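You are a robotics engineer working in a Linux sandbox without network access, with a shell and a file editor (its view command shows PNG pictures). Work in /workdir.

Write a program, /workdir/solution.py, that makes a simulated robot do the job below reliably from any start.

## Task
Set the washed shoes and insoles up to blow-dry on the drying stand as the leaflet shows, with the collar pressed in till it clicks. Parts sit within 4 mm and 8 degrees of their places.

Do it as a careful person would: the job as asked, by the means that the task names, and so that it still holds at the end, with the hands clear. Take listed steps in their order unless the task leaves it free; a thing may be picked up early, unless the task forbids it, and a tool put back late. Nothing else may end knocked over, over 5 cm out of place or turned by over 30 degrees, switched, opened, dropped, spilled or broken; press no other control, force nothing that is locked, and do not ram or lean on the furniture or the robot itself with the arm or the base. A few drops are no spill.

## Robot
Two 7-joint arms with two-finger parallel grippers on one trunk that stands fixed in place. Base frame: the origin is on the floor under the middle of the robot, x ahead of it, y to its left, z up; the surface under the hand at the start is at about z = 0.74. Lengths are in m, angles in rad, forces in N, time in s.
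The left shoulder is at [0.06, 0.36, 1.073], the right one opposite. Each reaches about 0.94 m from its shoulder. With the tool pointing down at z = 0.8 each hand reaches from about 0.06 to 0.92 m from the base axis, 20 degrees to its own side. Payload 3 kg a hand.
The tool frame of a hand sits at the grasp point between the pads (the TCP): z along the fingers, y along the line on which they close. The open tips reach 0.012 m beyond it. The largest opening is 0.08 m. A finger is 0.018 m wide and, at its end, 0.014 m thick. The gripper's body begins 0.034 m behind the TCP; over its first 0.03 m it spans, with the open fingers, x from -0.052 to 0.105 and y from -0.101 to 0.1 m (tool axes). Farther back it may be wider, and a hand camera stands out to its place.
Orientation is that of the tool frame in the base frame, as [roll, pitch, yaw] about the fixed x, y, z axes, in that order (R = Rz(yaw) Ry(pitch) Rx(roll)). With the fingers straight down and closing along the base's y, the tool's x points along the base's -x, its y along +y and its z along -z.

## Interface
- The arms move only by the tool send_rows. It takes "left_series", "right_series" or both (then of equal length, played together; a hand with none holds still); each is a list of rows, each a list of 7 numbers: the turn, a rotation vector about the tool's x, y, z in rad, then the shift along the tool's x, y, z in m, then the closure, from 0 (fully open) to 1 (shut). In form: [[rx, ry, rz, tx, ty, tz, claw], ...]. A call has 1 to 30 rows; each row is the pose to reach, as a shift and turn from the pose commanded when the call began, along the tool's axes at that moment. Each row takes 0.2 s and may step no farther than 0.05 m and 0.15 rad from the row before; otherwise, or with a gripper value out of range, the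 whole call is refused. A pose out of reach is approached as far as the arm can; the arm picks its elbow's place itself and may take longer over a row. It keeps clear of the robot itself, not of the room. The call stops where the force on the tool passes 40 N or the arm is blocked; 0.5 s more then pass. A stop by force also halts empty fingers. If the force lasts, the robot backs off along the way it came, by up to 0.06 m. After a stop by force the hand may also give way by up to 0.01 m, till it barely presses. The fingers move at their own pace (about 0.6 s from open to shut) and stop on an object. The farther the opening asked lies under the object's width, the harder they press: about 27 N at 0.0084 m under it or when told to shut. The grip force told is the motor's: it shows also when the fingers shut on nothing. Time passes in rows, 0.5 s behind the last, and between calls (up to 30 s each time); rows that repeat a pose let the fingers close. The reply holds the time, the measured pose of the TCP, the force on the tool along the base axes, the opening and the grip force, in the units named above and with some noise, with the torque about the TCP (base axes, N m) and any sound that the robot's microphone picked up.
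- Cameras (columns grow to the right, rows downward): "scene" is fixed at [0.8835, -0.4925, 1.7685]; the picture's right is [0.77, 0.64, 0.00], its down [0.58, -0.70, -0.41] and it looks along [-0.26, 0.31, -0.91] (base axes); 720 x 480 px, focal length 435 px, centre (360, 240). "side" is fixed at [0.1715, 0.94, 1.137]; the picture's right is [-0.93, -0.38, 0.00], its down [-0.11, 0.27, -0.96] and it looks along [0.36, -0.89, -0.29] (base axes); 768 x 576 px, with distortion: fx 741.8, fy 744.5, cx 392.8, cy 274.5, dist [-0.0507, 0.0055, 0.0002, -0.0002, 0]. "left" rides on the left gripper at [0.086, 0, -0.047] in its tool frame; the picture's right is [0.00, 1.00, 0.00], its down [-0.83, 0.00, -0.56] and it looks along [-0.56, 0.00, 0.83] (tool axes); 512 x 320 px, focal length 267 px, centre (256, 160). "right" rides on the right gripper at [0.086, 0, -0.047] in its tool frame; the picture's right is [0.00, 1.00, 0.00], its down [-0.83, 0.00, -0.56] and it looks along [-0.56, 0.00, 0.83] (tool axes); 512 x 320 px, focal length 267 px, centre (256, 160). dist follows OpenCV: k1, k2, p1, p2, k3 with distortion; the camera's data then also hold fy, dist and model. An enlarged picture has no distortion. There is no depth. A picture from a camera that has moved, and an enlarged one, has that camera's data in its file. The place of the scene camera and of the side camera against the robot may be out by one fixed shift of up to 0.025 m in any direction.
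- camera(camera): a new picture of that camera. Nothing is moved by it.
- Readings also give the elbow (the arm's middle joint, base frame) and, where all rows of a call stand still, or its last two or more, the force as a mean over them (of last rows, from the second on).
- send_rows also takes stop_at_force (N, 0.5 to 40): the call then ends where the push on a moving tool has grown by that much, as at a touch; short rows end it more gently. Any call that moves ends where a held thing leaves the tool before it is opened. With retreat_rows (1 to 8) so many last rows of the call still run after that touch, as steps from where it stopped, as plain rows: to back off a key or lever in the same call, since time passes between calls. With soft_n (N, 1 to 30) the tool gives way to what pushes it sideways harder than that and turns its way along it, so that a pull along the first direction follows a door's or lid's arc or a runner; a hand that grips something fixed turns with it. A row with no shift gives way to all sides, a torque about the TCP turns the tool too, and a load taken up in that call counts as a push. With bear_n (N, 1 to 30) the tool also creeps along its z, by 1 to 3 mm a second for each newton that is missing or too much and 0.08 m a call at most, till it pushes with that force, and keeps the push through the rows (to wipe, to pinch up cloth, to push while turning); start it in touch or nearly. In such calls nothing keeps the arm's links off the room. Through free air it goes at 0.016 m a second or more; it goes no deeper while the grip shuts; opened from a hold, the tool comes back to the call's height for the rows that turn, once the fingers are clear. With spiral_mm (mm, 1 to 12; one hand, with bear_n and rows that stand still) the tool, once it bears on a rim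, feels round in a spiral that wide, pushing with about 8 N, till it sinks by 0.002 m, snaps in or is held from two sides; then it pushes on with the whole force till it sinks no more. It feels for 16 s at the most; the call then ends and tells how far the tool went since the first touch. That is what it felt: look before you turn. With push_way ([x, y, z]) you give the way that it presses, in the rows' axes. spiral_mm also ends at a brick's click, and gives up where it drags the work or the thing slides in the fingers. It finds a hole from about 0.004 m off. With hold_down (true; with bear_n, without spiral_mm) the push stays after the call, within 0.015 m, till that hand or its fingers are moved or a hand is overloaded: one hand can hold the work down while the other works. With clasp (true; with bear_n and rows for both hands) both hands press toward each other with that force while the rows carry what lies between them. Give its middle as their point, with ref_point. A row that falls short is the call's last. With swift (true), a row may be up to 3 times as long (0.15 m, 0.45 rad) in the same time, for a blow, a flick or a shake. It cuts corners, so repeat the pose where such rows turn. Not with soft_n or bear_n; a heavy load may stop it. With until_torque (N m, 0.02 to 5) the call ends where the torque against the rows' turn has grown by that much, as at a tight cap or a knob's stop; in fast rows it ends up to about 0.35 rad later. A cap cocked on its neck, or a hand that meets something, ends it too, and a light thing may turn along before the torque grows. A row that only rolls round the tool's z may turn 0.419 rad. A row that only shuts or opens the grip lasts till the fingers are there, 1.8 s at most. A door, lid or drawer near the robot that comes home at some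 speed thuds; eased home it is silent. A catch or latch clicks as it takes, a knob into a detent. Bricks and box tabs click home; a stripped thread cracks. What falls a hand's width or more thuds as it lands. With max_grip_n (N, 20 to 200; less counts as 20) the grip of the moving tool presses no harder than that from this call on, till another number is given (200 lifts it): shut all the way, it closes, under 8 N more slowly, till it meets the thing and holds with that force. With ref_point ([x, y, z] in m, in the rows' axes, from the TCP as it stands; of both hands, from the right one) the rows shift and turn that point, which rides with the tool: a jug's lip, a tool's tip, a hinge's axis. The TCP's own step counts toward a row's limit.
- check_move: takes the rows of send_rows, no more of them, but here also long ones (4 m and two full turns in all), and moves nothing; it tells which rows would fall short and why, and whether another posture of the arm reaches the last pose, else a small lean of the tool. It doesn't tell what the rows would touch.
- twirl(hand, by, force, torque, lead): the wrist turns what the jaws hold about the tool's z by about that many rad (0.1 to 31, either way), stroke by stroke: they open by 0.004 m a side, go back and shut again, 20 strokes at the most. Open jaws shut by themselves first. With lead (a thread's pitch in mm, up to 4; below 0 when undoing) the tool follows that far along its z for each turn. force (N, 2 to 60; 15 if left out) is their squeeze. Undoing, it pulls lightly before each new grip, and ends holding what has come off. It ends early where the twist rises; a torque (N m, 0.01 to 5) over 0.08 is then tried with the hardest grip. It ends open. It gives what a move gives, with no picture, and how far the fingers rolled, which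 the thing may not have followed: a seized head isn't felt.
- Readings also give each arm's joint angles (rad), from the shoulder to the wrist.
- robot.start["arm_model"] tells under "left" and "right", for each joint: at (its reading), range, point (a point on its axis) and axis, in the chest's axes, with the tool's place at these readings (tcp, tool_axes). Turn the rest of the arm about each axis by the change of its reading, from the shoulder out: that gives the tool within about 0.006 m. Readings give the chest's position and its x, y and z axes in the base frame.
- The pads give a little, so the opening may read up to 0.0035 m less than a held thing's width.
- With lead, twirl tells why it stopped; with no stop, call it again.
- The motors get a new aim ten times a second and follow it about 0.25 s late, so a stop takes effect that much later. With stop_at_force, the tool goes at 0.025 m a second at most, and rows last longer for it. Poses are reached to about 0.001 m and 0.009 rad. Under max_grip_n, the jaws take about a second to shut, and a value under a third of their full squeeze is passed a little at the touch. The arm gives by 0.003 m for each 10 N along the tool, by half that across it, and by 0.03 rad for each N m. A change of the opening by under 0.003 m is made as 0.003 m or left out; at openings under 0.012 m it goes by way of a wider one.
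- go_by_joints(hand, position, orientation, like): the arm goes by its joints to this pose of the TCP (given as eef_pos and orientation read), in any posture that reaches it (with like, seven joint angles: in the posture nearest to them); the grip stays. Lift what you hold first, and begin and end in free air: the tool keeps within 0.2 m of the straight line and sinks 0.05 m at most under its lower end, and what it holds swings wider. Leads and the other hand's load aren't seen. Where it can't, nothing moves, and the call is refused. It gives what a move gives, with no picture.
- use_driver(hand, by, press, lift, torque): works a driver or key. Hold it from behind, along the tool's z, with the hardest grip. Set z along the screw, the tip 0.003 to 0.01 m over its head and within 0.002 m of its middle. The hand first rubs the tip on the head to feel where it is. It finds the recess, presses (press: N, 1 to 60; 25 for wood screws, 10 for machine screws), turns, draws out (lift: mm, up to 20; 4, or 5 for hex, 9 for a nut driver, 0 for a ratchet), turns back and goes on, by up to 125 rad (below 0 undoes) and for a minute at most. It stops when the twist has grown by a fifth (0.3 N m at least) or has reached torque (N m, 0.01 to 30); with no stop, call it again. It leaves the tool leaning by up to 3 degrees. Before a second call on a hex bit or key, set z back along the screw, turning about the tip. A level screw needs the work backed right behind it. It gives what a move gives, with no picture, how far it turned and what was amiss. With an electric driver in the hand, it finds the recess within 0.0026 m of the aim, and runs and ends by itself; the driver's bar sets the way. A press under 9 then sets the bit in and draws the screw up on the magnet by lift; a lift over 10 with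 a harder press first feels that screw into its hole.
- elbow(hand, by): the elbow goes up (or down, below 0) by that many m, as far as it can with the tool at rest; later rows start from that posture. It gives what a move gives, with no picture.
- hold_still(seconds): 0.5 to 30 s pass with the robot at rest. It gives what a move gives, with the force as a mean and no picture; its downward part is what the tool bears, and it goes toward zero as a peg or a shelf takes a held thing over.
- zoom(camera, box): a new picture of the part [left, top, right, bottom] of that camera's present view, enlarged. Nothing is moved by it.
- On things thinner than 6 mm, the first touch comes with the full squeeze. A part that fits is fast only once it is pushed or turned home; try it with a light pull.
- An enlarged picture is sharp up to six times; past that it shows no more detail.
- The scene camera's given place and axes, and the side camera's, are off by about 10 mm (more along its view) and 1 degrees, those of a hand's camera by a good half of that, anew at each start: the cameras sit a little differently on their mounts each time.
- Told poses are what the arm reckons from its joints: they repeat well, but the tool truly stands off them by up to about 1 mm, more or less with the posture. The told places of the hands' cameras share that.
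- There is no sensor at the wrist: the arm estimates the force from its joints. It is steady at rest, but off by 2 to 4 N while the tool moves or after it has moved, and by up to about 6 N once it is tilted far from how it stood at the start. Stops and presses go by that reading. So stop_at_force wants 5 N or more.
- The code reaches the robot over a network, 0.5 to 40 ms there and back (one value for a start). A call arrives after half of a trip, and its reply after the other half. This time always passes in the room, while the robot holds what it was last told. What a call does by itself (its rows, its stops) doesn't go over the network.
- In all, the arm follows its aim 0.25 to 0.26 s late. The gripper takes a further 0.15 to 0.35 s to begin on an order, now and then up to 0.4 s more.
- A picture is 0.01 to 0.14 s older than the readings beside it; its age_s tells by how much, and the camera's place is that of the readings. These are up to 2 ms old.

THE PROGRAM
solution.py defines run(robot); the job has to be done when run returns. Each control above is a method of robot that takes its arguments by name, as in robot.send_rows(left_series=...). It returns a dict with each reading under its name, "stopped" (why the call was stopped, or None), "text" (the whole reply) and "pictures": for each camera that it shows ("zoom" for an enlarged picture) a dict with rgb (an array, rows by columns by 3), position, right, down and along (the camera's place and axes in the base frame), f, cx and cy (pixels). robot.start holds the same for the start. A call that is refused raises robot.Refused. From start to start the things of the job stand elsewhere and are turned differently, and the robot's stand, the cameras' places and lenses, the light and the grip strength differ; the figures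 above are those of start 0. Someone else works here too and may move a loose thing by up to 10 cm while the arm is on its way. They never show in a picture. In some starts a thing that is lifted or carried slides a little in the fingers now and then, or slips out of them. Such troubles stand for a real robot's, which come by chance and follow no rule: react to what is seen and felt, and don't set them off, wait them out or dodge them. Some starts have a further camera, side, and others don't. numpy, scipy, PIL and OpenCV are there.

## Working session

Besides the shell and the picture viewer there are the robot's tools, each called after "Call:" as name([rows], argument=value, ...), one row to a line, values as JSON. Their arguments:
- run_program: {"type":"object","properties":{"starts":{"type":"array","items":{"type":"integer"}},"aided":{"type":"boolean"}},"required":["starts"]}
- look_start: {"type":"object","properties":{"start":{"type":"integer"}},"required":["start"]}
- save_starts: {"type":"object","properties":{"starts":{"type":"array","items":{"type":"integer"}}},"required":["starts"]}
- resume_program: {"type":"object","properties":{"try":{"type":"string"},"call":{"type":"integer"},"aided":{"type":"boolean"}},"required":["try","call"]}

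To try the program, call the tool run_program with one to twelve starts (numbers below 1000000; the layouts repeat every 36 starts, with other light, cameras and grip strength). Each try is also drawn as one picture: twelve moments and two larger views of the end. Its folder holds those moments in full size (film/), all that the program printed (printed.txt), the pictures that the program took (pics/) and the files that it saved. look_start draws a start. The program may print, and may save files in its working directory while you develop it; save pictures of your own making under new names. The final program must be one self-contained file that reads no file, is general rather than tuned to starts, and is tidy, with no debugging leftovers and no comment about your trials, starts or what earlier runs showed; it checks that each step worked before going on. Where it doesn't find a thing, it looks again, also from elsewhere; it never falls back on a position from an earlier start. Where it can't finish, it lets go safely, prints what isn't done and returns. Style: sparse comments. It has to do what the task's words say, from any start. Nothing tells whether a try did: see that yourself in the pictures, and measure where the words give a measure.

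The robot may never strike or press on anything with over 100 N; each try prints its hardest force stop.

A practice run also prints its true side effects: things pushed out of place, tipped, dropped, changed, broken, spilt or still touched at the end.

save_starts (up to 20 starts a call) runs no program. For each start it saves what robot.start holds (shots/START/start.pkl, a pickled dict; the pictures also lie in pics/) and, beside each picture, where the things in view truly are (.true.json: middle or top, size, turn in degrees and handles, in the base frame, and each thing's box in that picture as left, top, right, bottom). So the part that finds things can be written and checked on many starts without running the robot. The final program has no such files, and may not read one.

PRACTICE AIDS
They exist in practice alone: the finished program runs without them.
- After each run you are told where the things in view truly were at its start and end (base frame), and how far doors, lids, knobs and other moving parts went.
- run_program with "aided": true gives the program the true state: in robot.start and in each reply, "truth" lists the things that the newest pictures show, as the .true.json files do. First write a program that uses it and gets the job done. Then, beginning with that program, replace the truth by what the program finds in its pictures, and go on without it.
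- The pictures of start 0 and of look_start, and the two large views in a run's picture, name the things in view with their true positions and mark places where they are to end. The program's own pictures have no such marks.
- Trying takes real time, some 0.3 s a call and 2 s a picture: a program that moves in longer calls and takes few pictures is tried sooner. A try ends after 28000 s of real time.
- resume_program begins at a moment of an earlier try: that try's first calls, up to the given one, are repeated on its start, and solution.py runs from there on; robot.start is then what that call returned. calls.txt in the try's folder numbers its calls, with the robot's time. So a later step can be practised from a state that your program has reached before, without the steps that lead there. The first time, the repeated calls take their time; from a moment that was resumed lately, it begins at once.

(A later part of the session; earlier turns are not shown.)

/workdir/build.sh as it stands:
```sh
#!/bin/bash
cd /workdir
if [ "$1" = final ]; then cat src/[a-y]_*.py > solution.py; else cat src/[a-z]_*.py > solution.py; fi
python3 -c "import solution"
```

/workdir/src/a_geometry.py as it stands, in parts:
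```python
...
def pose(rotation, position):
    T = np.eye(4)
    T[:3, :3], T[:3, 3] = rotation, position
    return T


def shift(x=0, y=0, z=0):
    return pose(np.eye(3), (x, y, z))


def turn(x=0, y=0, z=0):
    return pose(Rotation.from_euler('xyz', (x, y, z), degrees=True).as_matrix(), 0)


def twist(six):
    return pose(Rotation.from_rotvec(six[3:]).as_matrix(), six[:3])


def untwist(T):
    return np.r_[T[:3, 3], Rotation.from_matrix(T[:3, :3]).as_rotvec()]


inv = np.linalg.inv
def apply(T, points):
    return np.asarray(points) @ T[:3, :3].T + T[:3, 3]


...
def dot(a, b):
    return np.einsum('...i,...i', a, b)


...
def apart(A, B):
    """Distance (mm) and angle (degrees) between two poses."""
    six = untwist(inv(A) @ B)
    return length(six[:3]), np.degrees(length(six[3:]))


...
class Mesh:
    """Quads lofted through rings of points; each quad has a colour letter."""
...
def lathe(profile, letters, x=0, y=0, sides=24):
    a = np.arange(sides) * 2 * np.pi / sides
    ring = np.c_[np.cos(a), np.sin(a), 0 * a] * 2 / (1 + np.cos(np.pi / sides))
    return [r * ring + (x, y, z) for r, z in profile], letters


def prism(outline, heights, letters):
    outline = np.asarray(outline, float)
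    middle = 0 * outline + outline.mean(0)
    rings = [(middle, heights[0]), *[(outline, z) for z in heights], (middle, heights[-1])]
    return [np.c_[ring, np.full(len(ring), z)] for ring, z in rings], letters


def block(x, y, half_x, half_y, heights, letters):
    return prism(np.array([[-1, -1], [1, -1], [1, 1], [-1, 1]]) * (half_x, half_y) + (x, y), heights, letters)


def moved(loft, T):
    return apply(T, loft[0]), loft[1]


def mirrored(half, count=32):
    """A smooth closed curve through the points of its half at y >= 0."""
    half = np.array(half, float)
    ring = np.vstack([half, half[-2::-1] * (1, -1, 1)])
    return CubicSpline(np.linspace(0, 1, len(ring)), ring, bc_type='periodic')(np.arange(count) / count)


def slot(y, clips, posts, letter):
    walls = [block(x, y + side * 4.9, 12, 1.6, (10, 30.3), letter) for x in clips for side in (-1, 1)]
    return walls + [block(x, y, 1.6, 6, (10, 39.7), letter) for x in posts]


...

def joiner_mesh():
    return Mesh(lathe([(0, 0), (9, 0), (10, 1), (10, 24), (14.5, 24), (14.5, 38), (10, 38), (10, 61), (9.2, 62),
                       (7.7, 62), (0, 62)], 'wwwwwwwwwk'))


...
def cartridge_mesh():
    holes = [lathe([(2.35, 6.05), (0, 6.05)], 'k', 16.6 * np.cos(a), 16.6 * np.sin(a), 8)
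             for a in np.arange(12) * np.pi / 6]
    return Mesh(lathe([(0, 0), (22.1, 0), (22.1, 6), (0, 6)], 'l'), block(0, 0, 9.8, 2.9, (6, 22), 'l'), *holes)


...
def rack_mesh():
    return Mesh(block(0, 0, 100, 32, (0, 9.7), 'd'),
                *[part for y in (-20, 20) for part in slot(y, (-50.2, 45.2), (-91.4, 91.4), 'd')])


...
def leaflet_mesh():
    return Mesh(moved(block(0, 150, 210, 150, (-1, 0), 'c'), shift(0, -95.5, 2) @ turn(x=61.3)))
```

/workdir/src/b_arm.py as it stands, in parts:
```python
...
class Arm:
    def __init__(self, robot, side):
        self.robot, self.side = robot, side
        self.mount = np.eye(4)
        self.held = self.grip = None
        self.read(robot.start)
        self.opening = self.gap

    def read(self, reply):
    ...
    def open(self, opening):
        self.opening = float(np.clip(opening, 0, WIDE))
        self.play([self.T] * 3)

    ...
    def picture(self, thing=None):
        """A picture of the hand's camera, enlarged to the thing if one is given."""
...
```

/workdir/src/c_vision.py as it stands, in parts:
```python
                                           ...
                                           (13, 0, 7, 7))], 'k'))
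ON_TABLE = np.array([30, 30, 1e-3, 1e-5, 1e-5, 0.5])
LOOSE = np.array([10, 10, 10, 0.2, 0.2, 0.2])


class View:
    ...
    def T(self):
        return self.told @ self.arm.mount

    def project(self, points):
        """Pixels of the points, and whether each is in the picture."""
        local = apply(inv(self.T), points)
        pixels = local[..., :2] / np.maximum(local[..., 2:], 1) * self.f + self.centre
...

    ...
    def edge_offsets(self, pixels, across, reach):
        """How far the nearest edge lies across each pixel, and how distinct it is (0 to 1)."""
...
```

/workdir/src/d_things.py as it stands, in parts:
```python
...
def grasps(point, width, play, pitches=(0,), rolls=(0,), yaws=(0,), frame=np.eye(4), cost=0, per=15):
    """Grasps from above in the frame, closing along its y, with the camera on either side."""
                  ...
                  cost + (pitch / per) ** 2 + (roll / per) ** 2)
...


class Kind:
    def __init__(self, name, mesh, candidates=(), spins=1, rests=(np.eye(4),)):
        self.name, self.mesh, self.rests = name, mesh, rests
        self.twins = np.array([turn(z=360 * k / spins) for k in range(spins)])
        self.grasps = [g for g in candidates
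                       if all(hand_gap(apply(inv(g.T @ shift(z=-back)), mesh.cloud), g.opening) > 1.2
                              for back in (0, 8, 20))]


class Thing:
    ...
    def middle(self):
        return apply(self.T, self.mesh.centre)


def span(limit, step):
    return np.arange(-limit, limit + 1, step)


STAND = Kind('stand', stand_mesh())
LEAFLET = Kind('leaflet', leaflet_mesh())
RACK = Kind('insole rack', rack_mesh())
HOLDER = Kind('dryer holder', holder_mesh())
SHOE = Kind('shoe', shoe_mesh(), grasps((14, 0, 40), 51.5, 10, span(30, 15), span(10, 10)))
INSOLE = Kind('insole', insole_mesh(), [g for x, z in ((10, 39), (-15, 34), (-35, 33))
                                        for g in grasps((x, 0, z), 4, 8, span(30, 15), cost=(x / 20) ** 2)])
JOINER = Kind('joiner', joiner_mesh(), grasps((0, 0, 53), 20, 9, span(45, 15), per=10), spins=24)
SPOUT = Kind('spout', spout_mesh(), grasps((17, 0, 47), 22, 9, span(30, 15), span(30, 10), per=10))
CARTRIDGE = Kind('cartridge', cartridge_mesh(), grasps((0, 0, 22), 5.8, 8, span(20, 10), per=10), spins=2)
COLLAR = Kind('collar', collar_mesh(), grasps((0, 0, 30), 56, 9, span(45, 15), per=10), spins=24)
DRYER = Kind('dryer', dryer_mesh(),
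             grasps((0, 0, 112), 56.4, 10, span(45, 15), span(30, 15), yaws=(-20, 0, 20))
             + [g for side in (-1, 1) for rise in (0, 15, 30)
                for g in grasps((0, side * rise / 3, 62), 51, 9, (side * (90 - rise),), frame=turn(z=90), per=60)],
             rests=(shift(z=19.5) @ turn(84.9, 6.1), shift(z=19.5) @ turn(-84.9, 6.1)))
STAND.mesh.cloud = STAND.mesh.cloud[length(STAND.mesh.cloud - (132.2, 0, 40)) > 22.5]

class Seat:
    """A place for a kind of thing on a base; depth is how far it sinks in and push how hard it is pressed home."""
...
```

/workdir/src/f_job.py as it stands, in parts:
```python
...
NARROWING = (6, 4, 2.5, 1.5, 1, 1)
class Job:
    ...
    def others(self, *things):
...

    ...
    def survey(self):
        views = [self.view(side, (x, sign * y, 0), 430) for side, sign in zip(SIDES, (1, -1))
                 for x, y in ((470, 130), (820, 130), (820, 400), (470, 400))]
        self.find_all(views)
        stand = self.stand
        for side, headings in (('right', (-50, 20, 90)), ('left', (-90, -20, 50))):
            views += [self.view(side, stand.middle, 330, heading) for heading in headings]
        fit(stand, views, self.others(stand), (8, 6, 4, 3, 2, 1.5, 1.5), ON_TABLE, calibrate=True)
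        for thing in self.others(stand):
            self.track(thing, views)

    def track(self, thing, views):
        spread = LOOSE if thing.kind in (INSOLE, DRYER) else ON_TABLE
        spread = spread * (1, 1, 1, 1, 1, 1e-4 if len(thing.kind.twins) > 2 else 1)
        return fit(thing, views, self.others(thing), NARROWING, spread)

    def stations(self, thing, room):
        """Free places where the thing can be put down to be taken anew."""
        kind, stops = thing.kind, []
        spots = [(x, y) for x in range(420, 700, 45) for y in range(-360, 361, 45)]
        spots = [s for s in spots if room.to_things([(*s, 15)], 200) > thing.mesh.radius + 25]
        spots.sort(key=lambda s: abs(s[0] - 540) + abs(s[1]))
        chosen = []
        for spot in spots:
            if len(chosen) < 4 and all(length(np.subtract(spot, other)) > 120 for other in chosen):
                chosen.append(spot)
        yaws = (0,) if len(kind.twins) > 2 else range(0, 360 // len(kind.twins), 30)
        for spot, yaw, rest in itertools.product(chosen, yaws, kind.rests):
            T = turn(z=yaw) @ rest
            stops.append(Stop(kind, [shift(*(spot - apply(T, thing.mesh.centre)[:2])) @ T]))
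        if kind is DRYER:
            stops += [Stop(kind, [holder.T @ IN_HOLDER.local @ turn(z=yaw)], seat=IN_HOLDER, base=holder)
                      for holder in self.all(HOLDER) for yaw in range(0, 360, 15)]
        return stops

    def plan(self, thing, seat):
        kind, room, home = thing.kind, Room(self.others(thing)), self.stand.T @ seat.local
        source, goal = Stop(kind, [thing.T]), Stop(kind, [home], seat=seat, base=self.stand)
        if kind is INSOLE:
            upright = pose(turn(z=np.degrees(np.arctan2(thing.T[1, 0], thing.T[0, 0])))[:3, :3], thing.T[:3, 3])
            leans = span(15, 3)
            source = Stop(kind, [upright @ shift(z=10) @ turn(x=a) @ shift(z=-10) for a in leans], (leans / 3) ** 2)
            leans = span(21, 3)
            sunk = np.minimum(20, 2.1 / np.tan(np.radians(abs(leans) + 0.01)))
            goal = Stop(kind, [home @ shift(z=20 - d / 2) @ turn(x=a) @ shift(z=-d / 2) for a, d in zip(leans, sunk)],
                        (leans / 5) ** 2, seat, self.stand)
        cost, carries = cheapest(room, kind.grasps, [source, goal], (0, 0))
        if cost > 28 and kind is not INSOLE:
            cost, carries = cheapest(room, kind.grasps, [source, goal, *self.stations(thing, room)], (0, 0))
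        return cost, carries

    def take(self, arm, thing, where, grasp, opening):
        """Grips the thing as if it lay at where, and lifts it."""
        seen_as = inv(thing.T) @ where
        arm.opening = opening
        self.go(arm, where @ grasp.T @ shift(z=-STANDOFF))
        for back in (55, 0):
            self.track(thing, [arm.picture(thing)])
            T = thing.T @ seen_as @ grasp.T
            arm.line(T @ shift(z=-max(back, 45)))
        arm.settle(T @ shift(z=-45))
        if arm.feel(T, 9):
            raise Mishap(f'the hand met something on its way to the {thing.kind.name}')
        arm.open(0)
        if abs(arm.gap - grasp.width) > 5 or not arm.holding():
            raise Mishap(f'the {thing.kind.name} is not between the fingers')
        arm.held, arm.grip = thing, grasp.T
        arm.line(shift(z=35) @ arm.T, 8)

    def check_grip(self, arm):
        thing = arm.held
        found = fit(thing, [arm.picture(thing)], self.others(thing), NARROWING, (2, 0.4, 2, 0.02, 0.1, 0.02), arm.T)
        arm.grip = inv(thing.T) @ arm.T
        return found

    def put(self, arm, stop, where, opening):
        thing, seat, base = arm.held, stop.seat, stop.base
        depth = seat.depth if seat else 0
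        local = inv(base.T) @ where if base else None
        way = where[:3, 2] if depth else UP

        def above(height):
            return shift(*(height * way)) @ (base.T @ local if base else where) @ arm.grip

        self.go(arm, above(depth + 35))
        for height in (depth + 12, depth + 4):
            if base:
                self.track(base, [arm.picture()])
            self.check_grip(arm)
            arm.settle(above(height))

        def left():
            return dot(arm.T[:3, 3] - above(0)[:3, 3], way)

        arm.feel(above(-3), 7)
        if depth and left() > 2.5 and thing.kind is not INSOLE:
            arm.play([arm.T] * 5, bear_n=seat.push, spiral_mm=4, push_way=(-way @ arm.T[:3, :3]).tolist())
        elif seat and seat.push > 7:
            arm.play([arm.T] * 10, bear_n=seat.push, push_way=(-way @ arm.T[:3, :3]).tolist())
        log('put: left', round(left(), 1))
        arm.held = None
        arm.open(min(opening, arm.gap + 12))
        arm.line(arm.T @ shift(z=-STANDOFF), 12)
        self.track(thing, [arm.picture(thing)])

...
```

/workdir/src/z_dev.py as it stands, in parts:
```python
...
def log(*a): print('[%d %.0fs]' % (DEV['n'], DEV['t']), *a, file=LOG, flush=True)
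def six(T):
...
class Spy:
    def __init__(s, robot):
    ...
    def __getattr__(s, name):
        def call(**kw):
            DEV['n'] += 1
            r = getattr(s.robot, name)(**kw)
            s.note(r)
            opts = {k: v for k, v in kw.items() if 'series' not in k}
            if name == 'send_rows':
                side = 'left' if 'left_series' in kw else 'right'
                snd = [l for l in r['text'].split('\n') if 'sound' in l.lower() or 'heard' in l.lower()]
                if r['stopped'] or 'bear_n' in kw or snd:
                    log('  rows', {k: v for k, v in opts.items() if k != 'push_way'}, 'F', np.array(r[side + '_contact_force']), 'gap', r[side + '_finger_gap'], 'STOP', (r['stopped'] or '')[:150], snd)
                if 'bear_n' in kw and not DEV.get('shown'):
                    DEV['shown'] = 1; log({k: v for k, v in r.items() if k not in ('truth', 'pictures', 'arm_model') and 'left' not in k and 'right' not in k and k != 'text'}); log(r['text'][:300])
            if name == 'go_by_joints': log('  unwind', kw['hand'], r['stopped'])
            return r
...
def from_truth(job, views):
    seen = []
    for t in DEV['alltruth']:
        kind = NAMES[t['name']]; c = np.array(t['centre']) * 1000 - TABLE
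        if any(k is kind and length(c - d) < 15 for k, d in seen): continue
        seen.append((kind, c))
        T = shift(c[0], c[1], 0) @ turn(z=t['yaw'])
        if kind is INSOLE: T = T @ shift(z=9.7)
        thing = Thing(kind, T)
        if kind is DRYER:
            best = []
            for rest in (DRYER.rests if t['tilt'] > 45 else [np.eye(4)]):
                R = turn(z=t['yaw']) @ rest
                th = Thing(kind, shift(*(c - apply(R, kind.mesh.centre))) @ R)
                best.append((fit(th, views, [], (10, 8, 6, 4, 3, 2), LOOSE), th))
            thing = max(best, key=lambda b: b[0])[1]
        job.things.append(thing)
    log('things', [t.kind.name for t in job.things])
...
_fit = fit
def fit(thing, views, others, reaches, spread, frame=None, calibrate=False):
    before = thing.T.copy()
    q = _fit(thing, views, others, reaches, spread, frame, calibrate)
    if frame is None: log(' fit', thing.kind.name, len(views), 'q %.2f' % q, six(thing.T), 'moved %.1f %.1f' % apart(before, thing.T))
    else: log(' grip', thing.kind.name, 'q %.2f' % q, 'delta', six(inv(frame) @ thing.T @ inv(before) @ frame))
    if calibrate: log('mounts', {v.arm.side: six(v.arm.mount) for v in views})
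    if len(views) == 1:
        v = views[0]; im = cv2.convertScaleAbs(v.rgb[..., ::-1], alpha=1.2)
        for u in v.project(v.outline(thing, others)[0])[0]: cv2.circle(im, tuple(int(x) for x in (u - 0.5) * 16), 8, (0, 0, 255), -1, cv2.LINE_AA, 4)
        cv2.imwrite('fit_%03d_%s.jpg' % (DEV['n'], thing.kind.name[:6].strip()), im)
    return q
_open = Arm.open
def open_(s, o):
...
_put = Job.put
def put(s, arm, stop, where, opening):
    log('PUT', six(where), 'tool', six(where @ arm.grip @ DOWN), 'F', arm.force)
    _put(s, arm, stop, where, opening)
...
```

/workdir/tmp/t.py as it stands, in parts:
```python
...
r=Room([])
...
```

View /workdir/tmp/a.png

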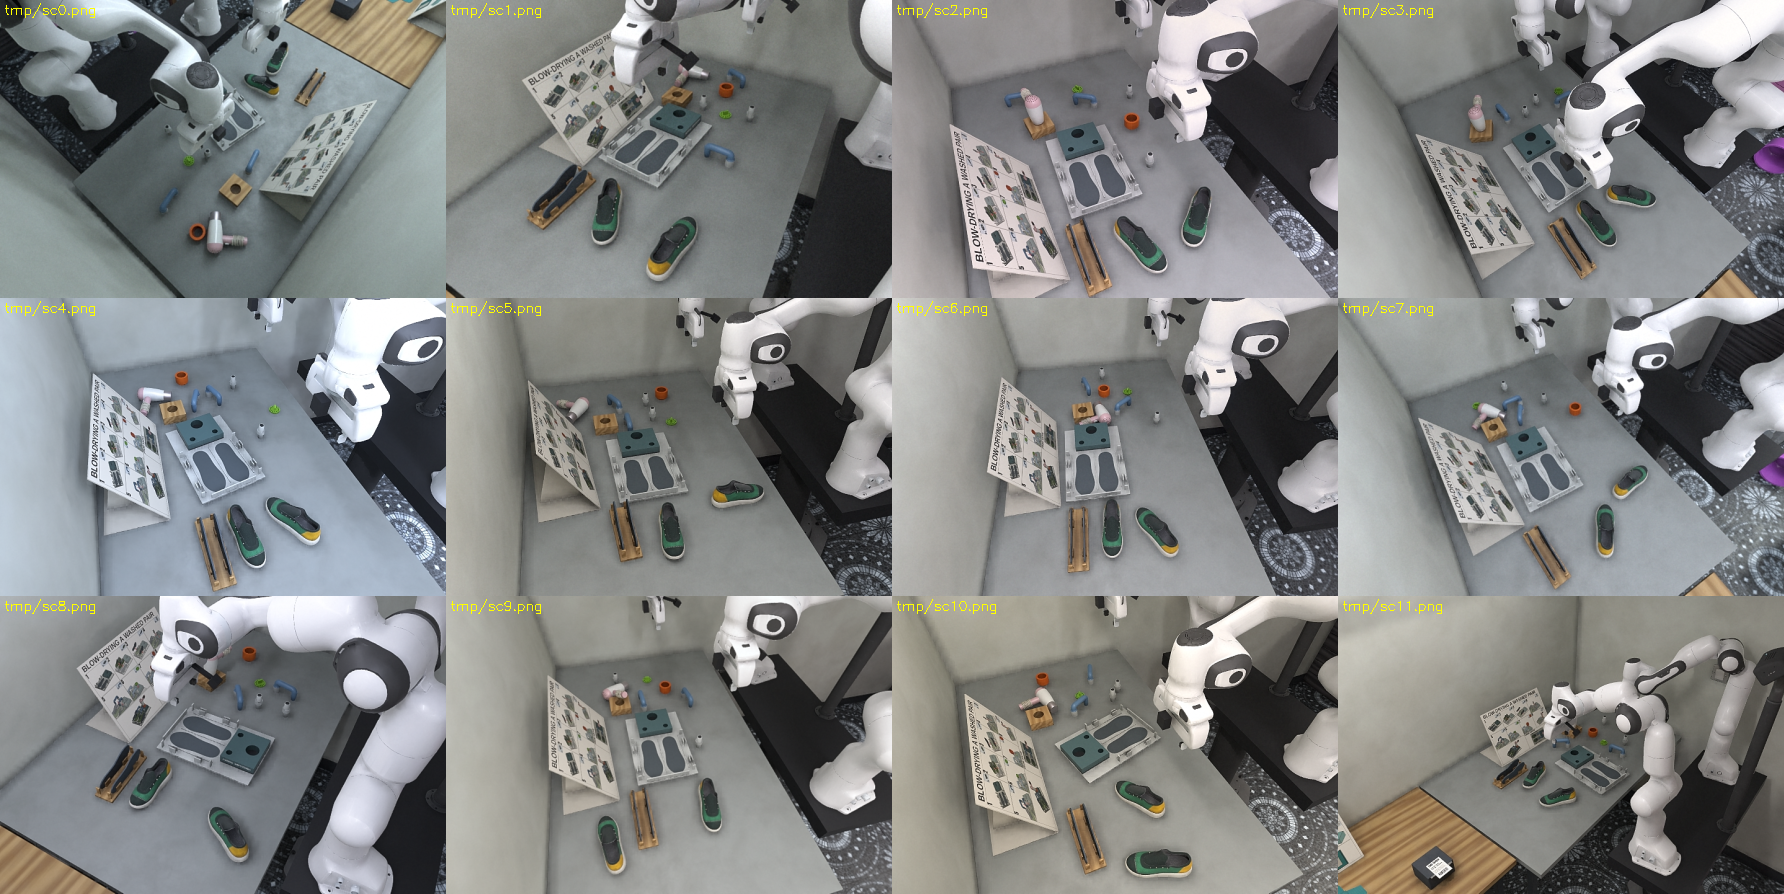

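```bash
cd /workdir; python3 - <<'E'
import re
p='src/a_geometry.py'; s=open(p).read()
a=s.index('def slot('); b=s.index('def joiner_mesh')
s=s[:a]+'''def slot(y, floor, clips, posts, letter):
    walls = [block(x, y + side * 5, 12, 1.65, (floor, floor + 20.2), letter) for x in clips for side in (-1, 1)]
    return walls + [block(x, y, 1.6, 6, (floor, floor + 30), letter) for x in posts]


def stand_mesh():
    a = np.arange(9) * np.pi / 8
    widths = (0, 19.1, 28, 28.8, 30.7, 36.3, 32.2, 18.6, 0)
    sole = mirrored(np.c_[0 * a, widths, 0 * a], 48)
    sole[:, 0] = 93.75 * np.cos(np.arange(48) * np.pi / 24)
    parts = [block(0, 0, 170, 115, (0, 12), 'w'), block(108, 0, 60, 70, (12, 18, 42), 'kktt'),
             lathe([(23, 42.05), (0, 42.05)], 'k', 132), block(-164, 0, 1.5, 80.5, (12, 33), 'w')]
    parts += [block(-55.4, y, 84.9, 1.7, (12, 17), 'w') for y in (-88, 0, 88)]
    for side in (-1, 1):
        parts.append(lathe([(10.25, 42.05), (0, 42.05)], 'k', 68, side * 44))
        parts.append(([k * sole + (-62.25, side * 44.3, 12.3) for k in (1, 0)], 'f'))
        parts += slot(side * 102.4, 12, (-15.3, -110.6), (30.9, -151.8), 'w')
    return Mesh(*parts)


def shoe_mesh():
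    rings = [mirrored(np.transpose(ring)) for ring in (
        ((89.9, 83, 64.1, 34.9, 5.1, -34.9, -63.3, -82.1, -89.1),
         (0, 18.1, 27.8, 28.1, 28.6, 31, 27.1, 14.2, 0), (0, 0, 0, 0, 0, 0, 0.5, 4, 6.5)),
        ((93.6, 85.7, 65.2, 35.1, 4.6, -35.8, -64, -83.9, -92.7),
         (0, 20.4, 29.6, 30, 29.9, 34, 28.7, 13.7, 0), (7.9, 7.6, 6.6, 8.4, 8.5, 9.6, 11.1, 16, 19.2)),
        ((87.9, 81.1, 63.9, 35.5, 2.2, -34, -64.6, -84.1, -90.2),
         (0, 16.4, 24.4, 25, 25.9, 31.4, 27.5, 15.2, 0), (22.6, 22.8, 23.4, 22, 19.7, 17.7, 18, 21.6, 24.3)),
        ((88.5, 82.2, 64.3, 38.7, 11.5, -30.1, -58.7, -80, -83.4),
         (0, 16.8, 23.9, 25.1, 25.8, 28.8, 27.2, 13.2, 0), (38.6, 35.5, 36.1, 35, 37.1, 30.9, 26.2, 30.1, 26.7)),
        ((82.2, 76.1, 62.9, 39.4, 16.3, -4.8, -32, -45.8, -49.8),
         (0, 12.7, 19.9, 22.1, 23.3, 21.5, 17.7, 9.8, 0), (61.7, 63.3, 54.3, 49.9, 60.1, 51.9, 38.3, 36, 35)),
        ((79.9, 73.6, 62.3, 33.8, 16.8, -3.3, -29.9, -38.1, -41.9),
         (0, 11.5, 18.9, 18.7, 22.5, 19.6, 14.7, 8.4, 0), (66.3, 66, 58.2, 56.3, 67.1, 59, 45.4, 41.6, 41.8)))]
    mesh = Mesh(([np.zeros((32, 3)), *rings, np.tile((10, 0, 48), (32, 1))], 'wwwgggg'), crease=-2)
    ring, x = np.arange(len(mesh.colours)) // 32, mesh.middles[:, 0]
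    mesh.colours[(ring >= 3) & (x > 62)] = 'y'
    mesh.colours[(ring >= 3) & (x < -68) | (ring >= 5)] = 'k'
    return mesh


def insole_mesh():
    outline = [(-79.9, 9.2), (-69.1, 1.3), (-55, 0), (30, 0), (44.8, 3.6), (59.4, 10.9), (70.9, 22), (78.5, 33.7),
               (82.7, 43), (78.2, 54.1), (68.1, 60.5), (56, 62.5), (39.9, 60.7), (22, 55.9), (-1.7, 44.1),
               (-28, 41.1), (-52, 41.2), (-68, 38), (-80.5, 28.3), (-83, 18)]
    return Mesh(moved(prism(outline, (-1.95, 1.95), 'n'), turn(x=90)))


'''+s[b:]
s=s.replace("block(0, 0, 9.8, 2.9, (6, 22), 'l')","block(0, 0, 9.8, 2.9, (6, 22.5), 'l')")
s=s.replace("(0, 9.7), 'd')","(0, 10), 'd')").replace("slot(y, (-50.2, 45.2)","slot(y, 10, (-50.2, 45.2)")
open(p,'w').write(s)
p='src/d_things.py'; s=open(p).read()
s=s.replace("(132.2, 0, 40)) > 22.5","(132, 0, 42)) > 22.5")
a=s.index('STEPS =')
s=s[:a]+'''STEPS = [[Seat(SHOE, -60, y, 12) for y in (-44, 44)],
         [Seat(INSOLE, -60.3, y, 12, 20) for y in (-102.4, 102.4)],
         [Seat(JOINER, 68, y, 18, 24, 10) for y in (-44, 44)],
         [Seat(SPOUT, 30.5, y, 56, 24, 10) for y in (-44, 44)],
         [Seat(CARTRIDGE, 132, 0, 18, 24, 6)],
         [Seat(COLLAR, 132, 0, 34, 8, 25)],
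         [Seat(DRYER, 132, 0, 46, 28, 8)]]
IN_HOLDER = Seat(DRYER, 0, 0, 7, 29, 8)
'''
open(p,'w').write(s)

p='src/c_vision.py'; s=open(p).read()
a=s.index('def fit(')
s=s[:a]+'''    def edge_terms(self, thing, others, reach, frame):
        """Least-squares terms that pull the model onto the edges within reach (mm), and the counts of hits and tries.

        The unknowns are the thing's twist in the frame and the twist of the camera on its mount.
        """
        points, across = self.outline(thing, others)
        if len(points) < 8:
            return np.zeros((12, 13)), np.zeros(2)
        local = apply(inv(self.T), points)
        scale = self.f / np.median(local[:, 2])
        width = max(reach * scale, 2)
        offsets, weights = self.edge_offsets(self.project(points)[0], across, width)
        hits = ((abs(offsets) < max(1.2, 0.8 * scale)) * np.minimum(2 * weights, 1)).sum()
        gain = np.c_[across, -dot(across, local[:, :2]) / local[:, 2]] * self.f / local[:, 2:]
        framed = gain @ self.T[:3, :3].T @ frame[:3, :3]
        rows = np.hstack([framed, np.cross(apply(inv(frame), points), framed), -gain, -np.cross(local, gain)])
        weights = weights / (1 + (offsets / (0.4 * width)) ** 2) / (0.25 + (0.3 * scale) ** 2)
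        weights *= min(0.3, 60 / len(points))
        return rows.T * weights @ np.c_[rows, offsets], np.array([hits, len(points)])


def fit(thing, views, others, reaches, spread, frame=None):
    """Moves the thing's model onto the edges in the views and returns the share of its outline that is found.

    spread tells how far it may shift and turn along the axes of frame; reaches are the search widths in mm.
    """
    frame = thing.level if frame is None else frame
    stiffness, total = (np.array(spread) + 1e-6) ** -2.0, np.zeros(6)
    for reach in reaches:
        terms, (hits, tries) = map(sum, zip(*[view.edge_terms(thing, others, reach, frame) for view in views]))
        step = np.linalg.solve(terms[:6, :6] + np.diag(stiffness), terms[:6, 12] - stiffness * total)
        total += step
        thing.T = frame @ twist(step) @ inv(frame) @ thing.T
    return hits / max(tries, 20)


def calibrate(arms, things, views, reaches):
    """Corrects the mounts of the hands' cameras together with the poses of the things."""
    stiffness = (np.concatenate([t.spread for t in things] + [MOUNT] * len(arms)) + 1e-6) ** -2.0
    total = np.zeros(len(stiffness))
    for reach in reaches:
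        normal, pull = np.diag(stiffness), -stiffness * total
        for (k, thing), view in itertools.product(enumerate(things), views):
            terms = view.edge_terms(thing, [t for t in things if t is not thing], reach, thing.level)[0]
            unknowns = np.r_[6 * k + np.arange(6), 6 * (len(things) + arms.index(view.arm)) + np.arange(6)]
            normal[np.ix_(unknowns, unknowns)] += terms[:, :12] * thing.kind.trust
            pull[unknowns] += terms[:, 12] * thing.kind.trust
        steps = np.linalg.solve(normal, pull)
        total += steps
        steps = steps.reshape(-1, 6)
        for thing, step in zip(things, steps):
            thing.T = thing.level @ twist(step) @ inv(thing.level) @ thing.T
        for arm, step in zip(arms, steps[len(things):]):
            arm.mount = arm.mount @ twist(step)
'''
s=s.replace("\n\n\n    def edge_terms","\n\n    def edge_terms")
s=s.replace('''ON_TABLE = np.array([30, 30, 1e-3, 1e-5, 1e-5, 0.5])
LOOSE = np.array([10, 10, 10, 0.2, 0.2, 0.2])
''','''SLIDING = np.array([30, 30, 0, 0, 0, 0.5])
LOOSE = np.array([10, 10, 10, 0.2, 0.2, 0.2])
MOUNT = np.array([3, 3, 3, 0.015, 0.015, 0.015])
''')
open(p,'w').write(s)

p='src/d_things.py'; s=open(p).read()
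s=s.replace('''    def __init__(self, name, mesh, candidates=(), spins=1, rests=(np.eye(4),)):
        self.name, self.mesh, self.rests = name, mesh, rests
''','''    def __init__(self, name, mesh, candidates=(), spins=1, rests=(np.eye(4),), trust=1):
        self.name, self.mesh, self.rests, self.trust = name, mesh, rests, trust
        self.round = spins > 2
''')
s=s.replace('''        return apply(self.T, self.mesh.centre)
''','''        return apply(self.T, self.mesh.centre)

    @property
    def level(self):
        """The upright frame at the thing's origin that heads the way its x does."""
        return shift(*self.T[:3, 3]) @ turn(z=np.degrees(np.arctan2(self.T[1, 0], self.T[0, 0])))

    @property
    def upright(self):
        return self.T[2, 2] > 0.95

    @property
    def spread(self):
        """How it may be off where it rests."""
        if self.kind is DRYER:
            return LOOSE
        if self.kind is INSOLE and self.upright:
            return np.array([30, 30, 0, 0.15, 0, 0.5])
        return SLIDING * (1, 1, 1, 1, 1, not (self.kind.round and self.upright))
''')
s=s.replace("Kind('leaflet', leaflet_mesh())","Kind('leaflet', leaflet_mesh(), trust=0.02)")
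s=s.replace("span(30, 15), span(10, 10)))","span(30, 15), span(10, 10)), trust=0.2)")
open(p,'w').write(s)

p='src/f_job.py'; s=open(p).read()
s=s.replace('''        fit(stand, views, self.others(stand), (8, 6, 4, 3, 2, 1.5, 1.5), ON_TABLE, calibrate=True)
        for thing in self.others(stand):
            self.track(thing, views)
''','''        arms = list(self.arms.values())
        calibrate(arms, [stand], views, (8, 6, 4, 3))
        calibrate(arms, self.things, views, (6, 4, 2.5, 1.5, 1.5))
''')
a=s.index('    def track('); b=s.index('    def stations(')
s=s[:a]+'''    def track(self, thing, views):
        spread = SLIDING if thing.kind is DRYER and len(views) < 2 else thing.spread
        return fit(thing, views, self.others(thing), NARROWING, spread)

'''+s[b:]
s=s.replace("upright = pose(turn(z=np.degrees(np.arctan2(thing.T[1, 0], thing.T[0, 0])))[:3, :3], thing.T[:3, 3])\n            ","")
s=s.replace("[upright @ shift(z=10)","[thing.level @ shift(z=10)")
a=s.index('    def check_grip('); b=s.index('    def put(')
s=s[:a]+'''    def check_grip(self, arm, view):
        thing = arm.held
        spread = (0, 1, 0, 0, 0, 0) if thing.kind is INSOLE else (2, 1, 2, 0.01, 0.06, 0.01)
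        thing.T = arm.T @ inv(arm.grasp.T)
        found = fit(thing, [view], self.others(thing), NARROWING, spread, arm.T)
        arm.grip = inv(thing.T) @ arm.T
        return found

'''+s[b:]
s=s.replace("arm.held, arm.grip = thing, grasp.T\n","arm.held, arm.grasp, arm.grip = thing, grasp, grasp.T\n        self.check_grip(arm, arm.picture(thing))\n")
s=s.replace("            self.check_grip(arm)\n","            self.check_grip(arm, arm.picture(thing))\n")
s=s.replace("for height in (depth + 12, depth + 4):","for height in (depth + 12, depth + (12 if thing.kind is INSOLE else 5)):")
s=s.replace("        log('put: left', round(left(), 1))\n","        log('put: left', round(left(), 1))\n        self.check_grip(arm, arm.picture(thing))\n")
s=s.replace("        arm.held = None\n","        arm.held, thing.T = None, base.T @ local if base else where\n")
s=s.replace("        self.track(thing, [arm.picture(thing)])\n\n    def bring","        self.track(thing, [arm.picture(thing)])\n        if base:\n            self.track(base, [arm.picture()])\n            log('placed', six(inv(base.T @ seat.local) @ thing.T))\n\n    def bring")
open(p,'w').write(s)
p='src/b_arm.py'; s=open(p).read()
s=s.replace("self.held = self.grip = None","self.held = self.grasp = self.grip = None")
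open(p,'w').write(s)

p='src/z_dev.py'; s=open(p).read()
s=s.replace("frame=None, calibrate=False):","frame=None):").replace("spread, frame, calibrate)","spread, frame)")
s=s.replace("    if calibrate: log('mounts', {v.arm.side: six(v.arm.mount) for v in views})\n","")
s=s.replace("shift(z=9.7)","shift(z=10)")
s=s.replace("_open = Arm.open","""_cal = calibrate
def calibrate(arms, things, views, reaches):
    t0 = time.process_time(); before = [t.T.copy() for t in things]
    _cal(arms, things, views, reaches)
    log('mounts', {a.side: np.r_[a.mount[:3, 3], np.degrees(untwist(a.mount)[3:])] for a in arms}, 'cpu %.1f' % (time.process_time() - t0))
    for t, b in zip(things, before): log('   ', t.kind.name, six(t.T), 'moved %.1f %.1f' % apart(b, t.T))
_open = Arm.open""")
s=s.replace("(r['stopped'] or '')[:150]","(r['stopped'] or '').replace('the force on the tool changed by as much as was asked; the commanded pose now lies on the row', 'FORCE#').split('#')[0][:250]")
open(p,'w').write(s)
E
./build.sh; python3 -c "
import solution as s
for k in (s.SHOE,s.INSOLE,s.JOINER,s.SPOUT,s.CARTRIDGE,s.COLLAR,s.DRYER): print(k.name,len(k.grasps))
for g in s.DRYER.grasps[-14:]: print(s.six(g.T))
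"
```

```text
shoe 16
insole 19
joiner 14
spout 63
cartridge 10
collar 14
dryer 105
[   0.     0.   112.  -162.8  -28.9   11.5]
[   0.     0.   112.   164.5   14.5 -164. ]
[   0.     0.   112.  -164.5  -14.5   16. ]
[   0.    0.  112.  165.    0. -160.]
[   0.    0.  112. -165.    0.   20.]
[   0.     0.   112.   164.5  -14.5 -156. ]
[   0.     0.   112.  -164.5   14.5   24. ]
[   0.     0.   112.   162.8  -28.9 -151.5]
[  0.   0.  62. -90.  90.   0.]
[  0.   0.  62. -90. -90.   0.]
[   0.   -5.   62. -180.   75.  -90.]
[  0.   0.  62.  90. -90.   0.]
[ 0.  0. 62. 90. 90.  0.]
[   0.    5.   62. -180.   75.   90.]<sys>:0: UserWarning: Gimbal lock detected. Setting third angle to zero since it is not possible to uniquely determine all angles.
```

Call:
run_program(starts=[8], aided=true)

```text
start 8: the program ran to its end; ended at 469 s after 359 calls; force stops 0; side effects: none; picture: runs/012_start8/film.png
truly, at the start (base frame, m): drying stand middle [0.554, 0.13, 0.761], turned -179.0 degrees; washed green shoe middle [0.357, 0.423, 0.774], turned 146.0 degrees; washed insole middle [0.73, 0.396, 0.782], turned -86.0 degrees; pipe joiner middle [0.509, -0.111, 0.771], turned 98.0 degrees; air spout middle [0.451, -0.227, 0.768], turned -11.0 degrees; washed green shoe middle [0.642, 0.391, 0.774], turned -92.0 degrees; washed insole middle [0.77, 0.399, 0.782], turned -86.0 degrees; pipe joiner middle [0.403, -0.12, 0.771], turned 88.0 degrees; air spout middle [0.588, -0.103, 0.768], turned -55.0 degrees; scent cartridge middle [0.56, -0.239, 0.751], turned -124.0 degrees; travel hair dryer middle [0.731, -0.196, 0.817], turned -102.0 degrees; dryer collar middle [0.673, -0.371, 0.76], turned -40.0 degrees; wooden dryer holder middle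 [0.74, -0.152, 0.758], turned -102.0 degrees; wooden insole holder middle [0.751, 0.397, 0.76], turned -86.0 degrees
truly, at the end (base frame, m): drying stand middle [0.554, 0.129, 0.761], turned -178.0 degrees; washed green shoe middle [0.611, 0.175, 0.786], turned -179.0 degrees; washed insole middle [0.614, 0.235, 0.784], turned -178.0 degrees; pipe joiner middle [0.488, 0.084, 0.789], turned 136.0 degrees; air spout middle [0.524, 0.173, 0.822], turned -178.0 degrees; washed green shoe middle [0.615, 0.086, 0.786], turned -178.0 degrees; washed insole middle [0.619, 0.027, 0.784], turned -178.0 degrees; pipe joiner middle [0.485, 0.171, 0.789], turned 137.0 degrees; air spout middle [0.527, 0.084, 0.822], turned -179.0 degrees; scent cartridge middle [0.421, 0.126, 0.769], turned 4.0 degrees; travel hair dryer middle [0.386, 0.122, 0.88], turned -178.0 degrees; dryer collar middle [0.421, 0.126, 0.797], turned -73.0 degrees
real time 209.2214150428772
```

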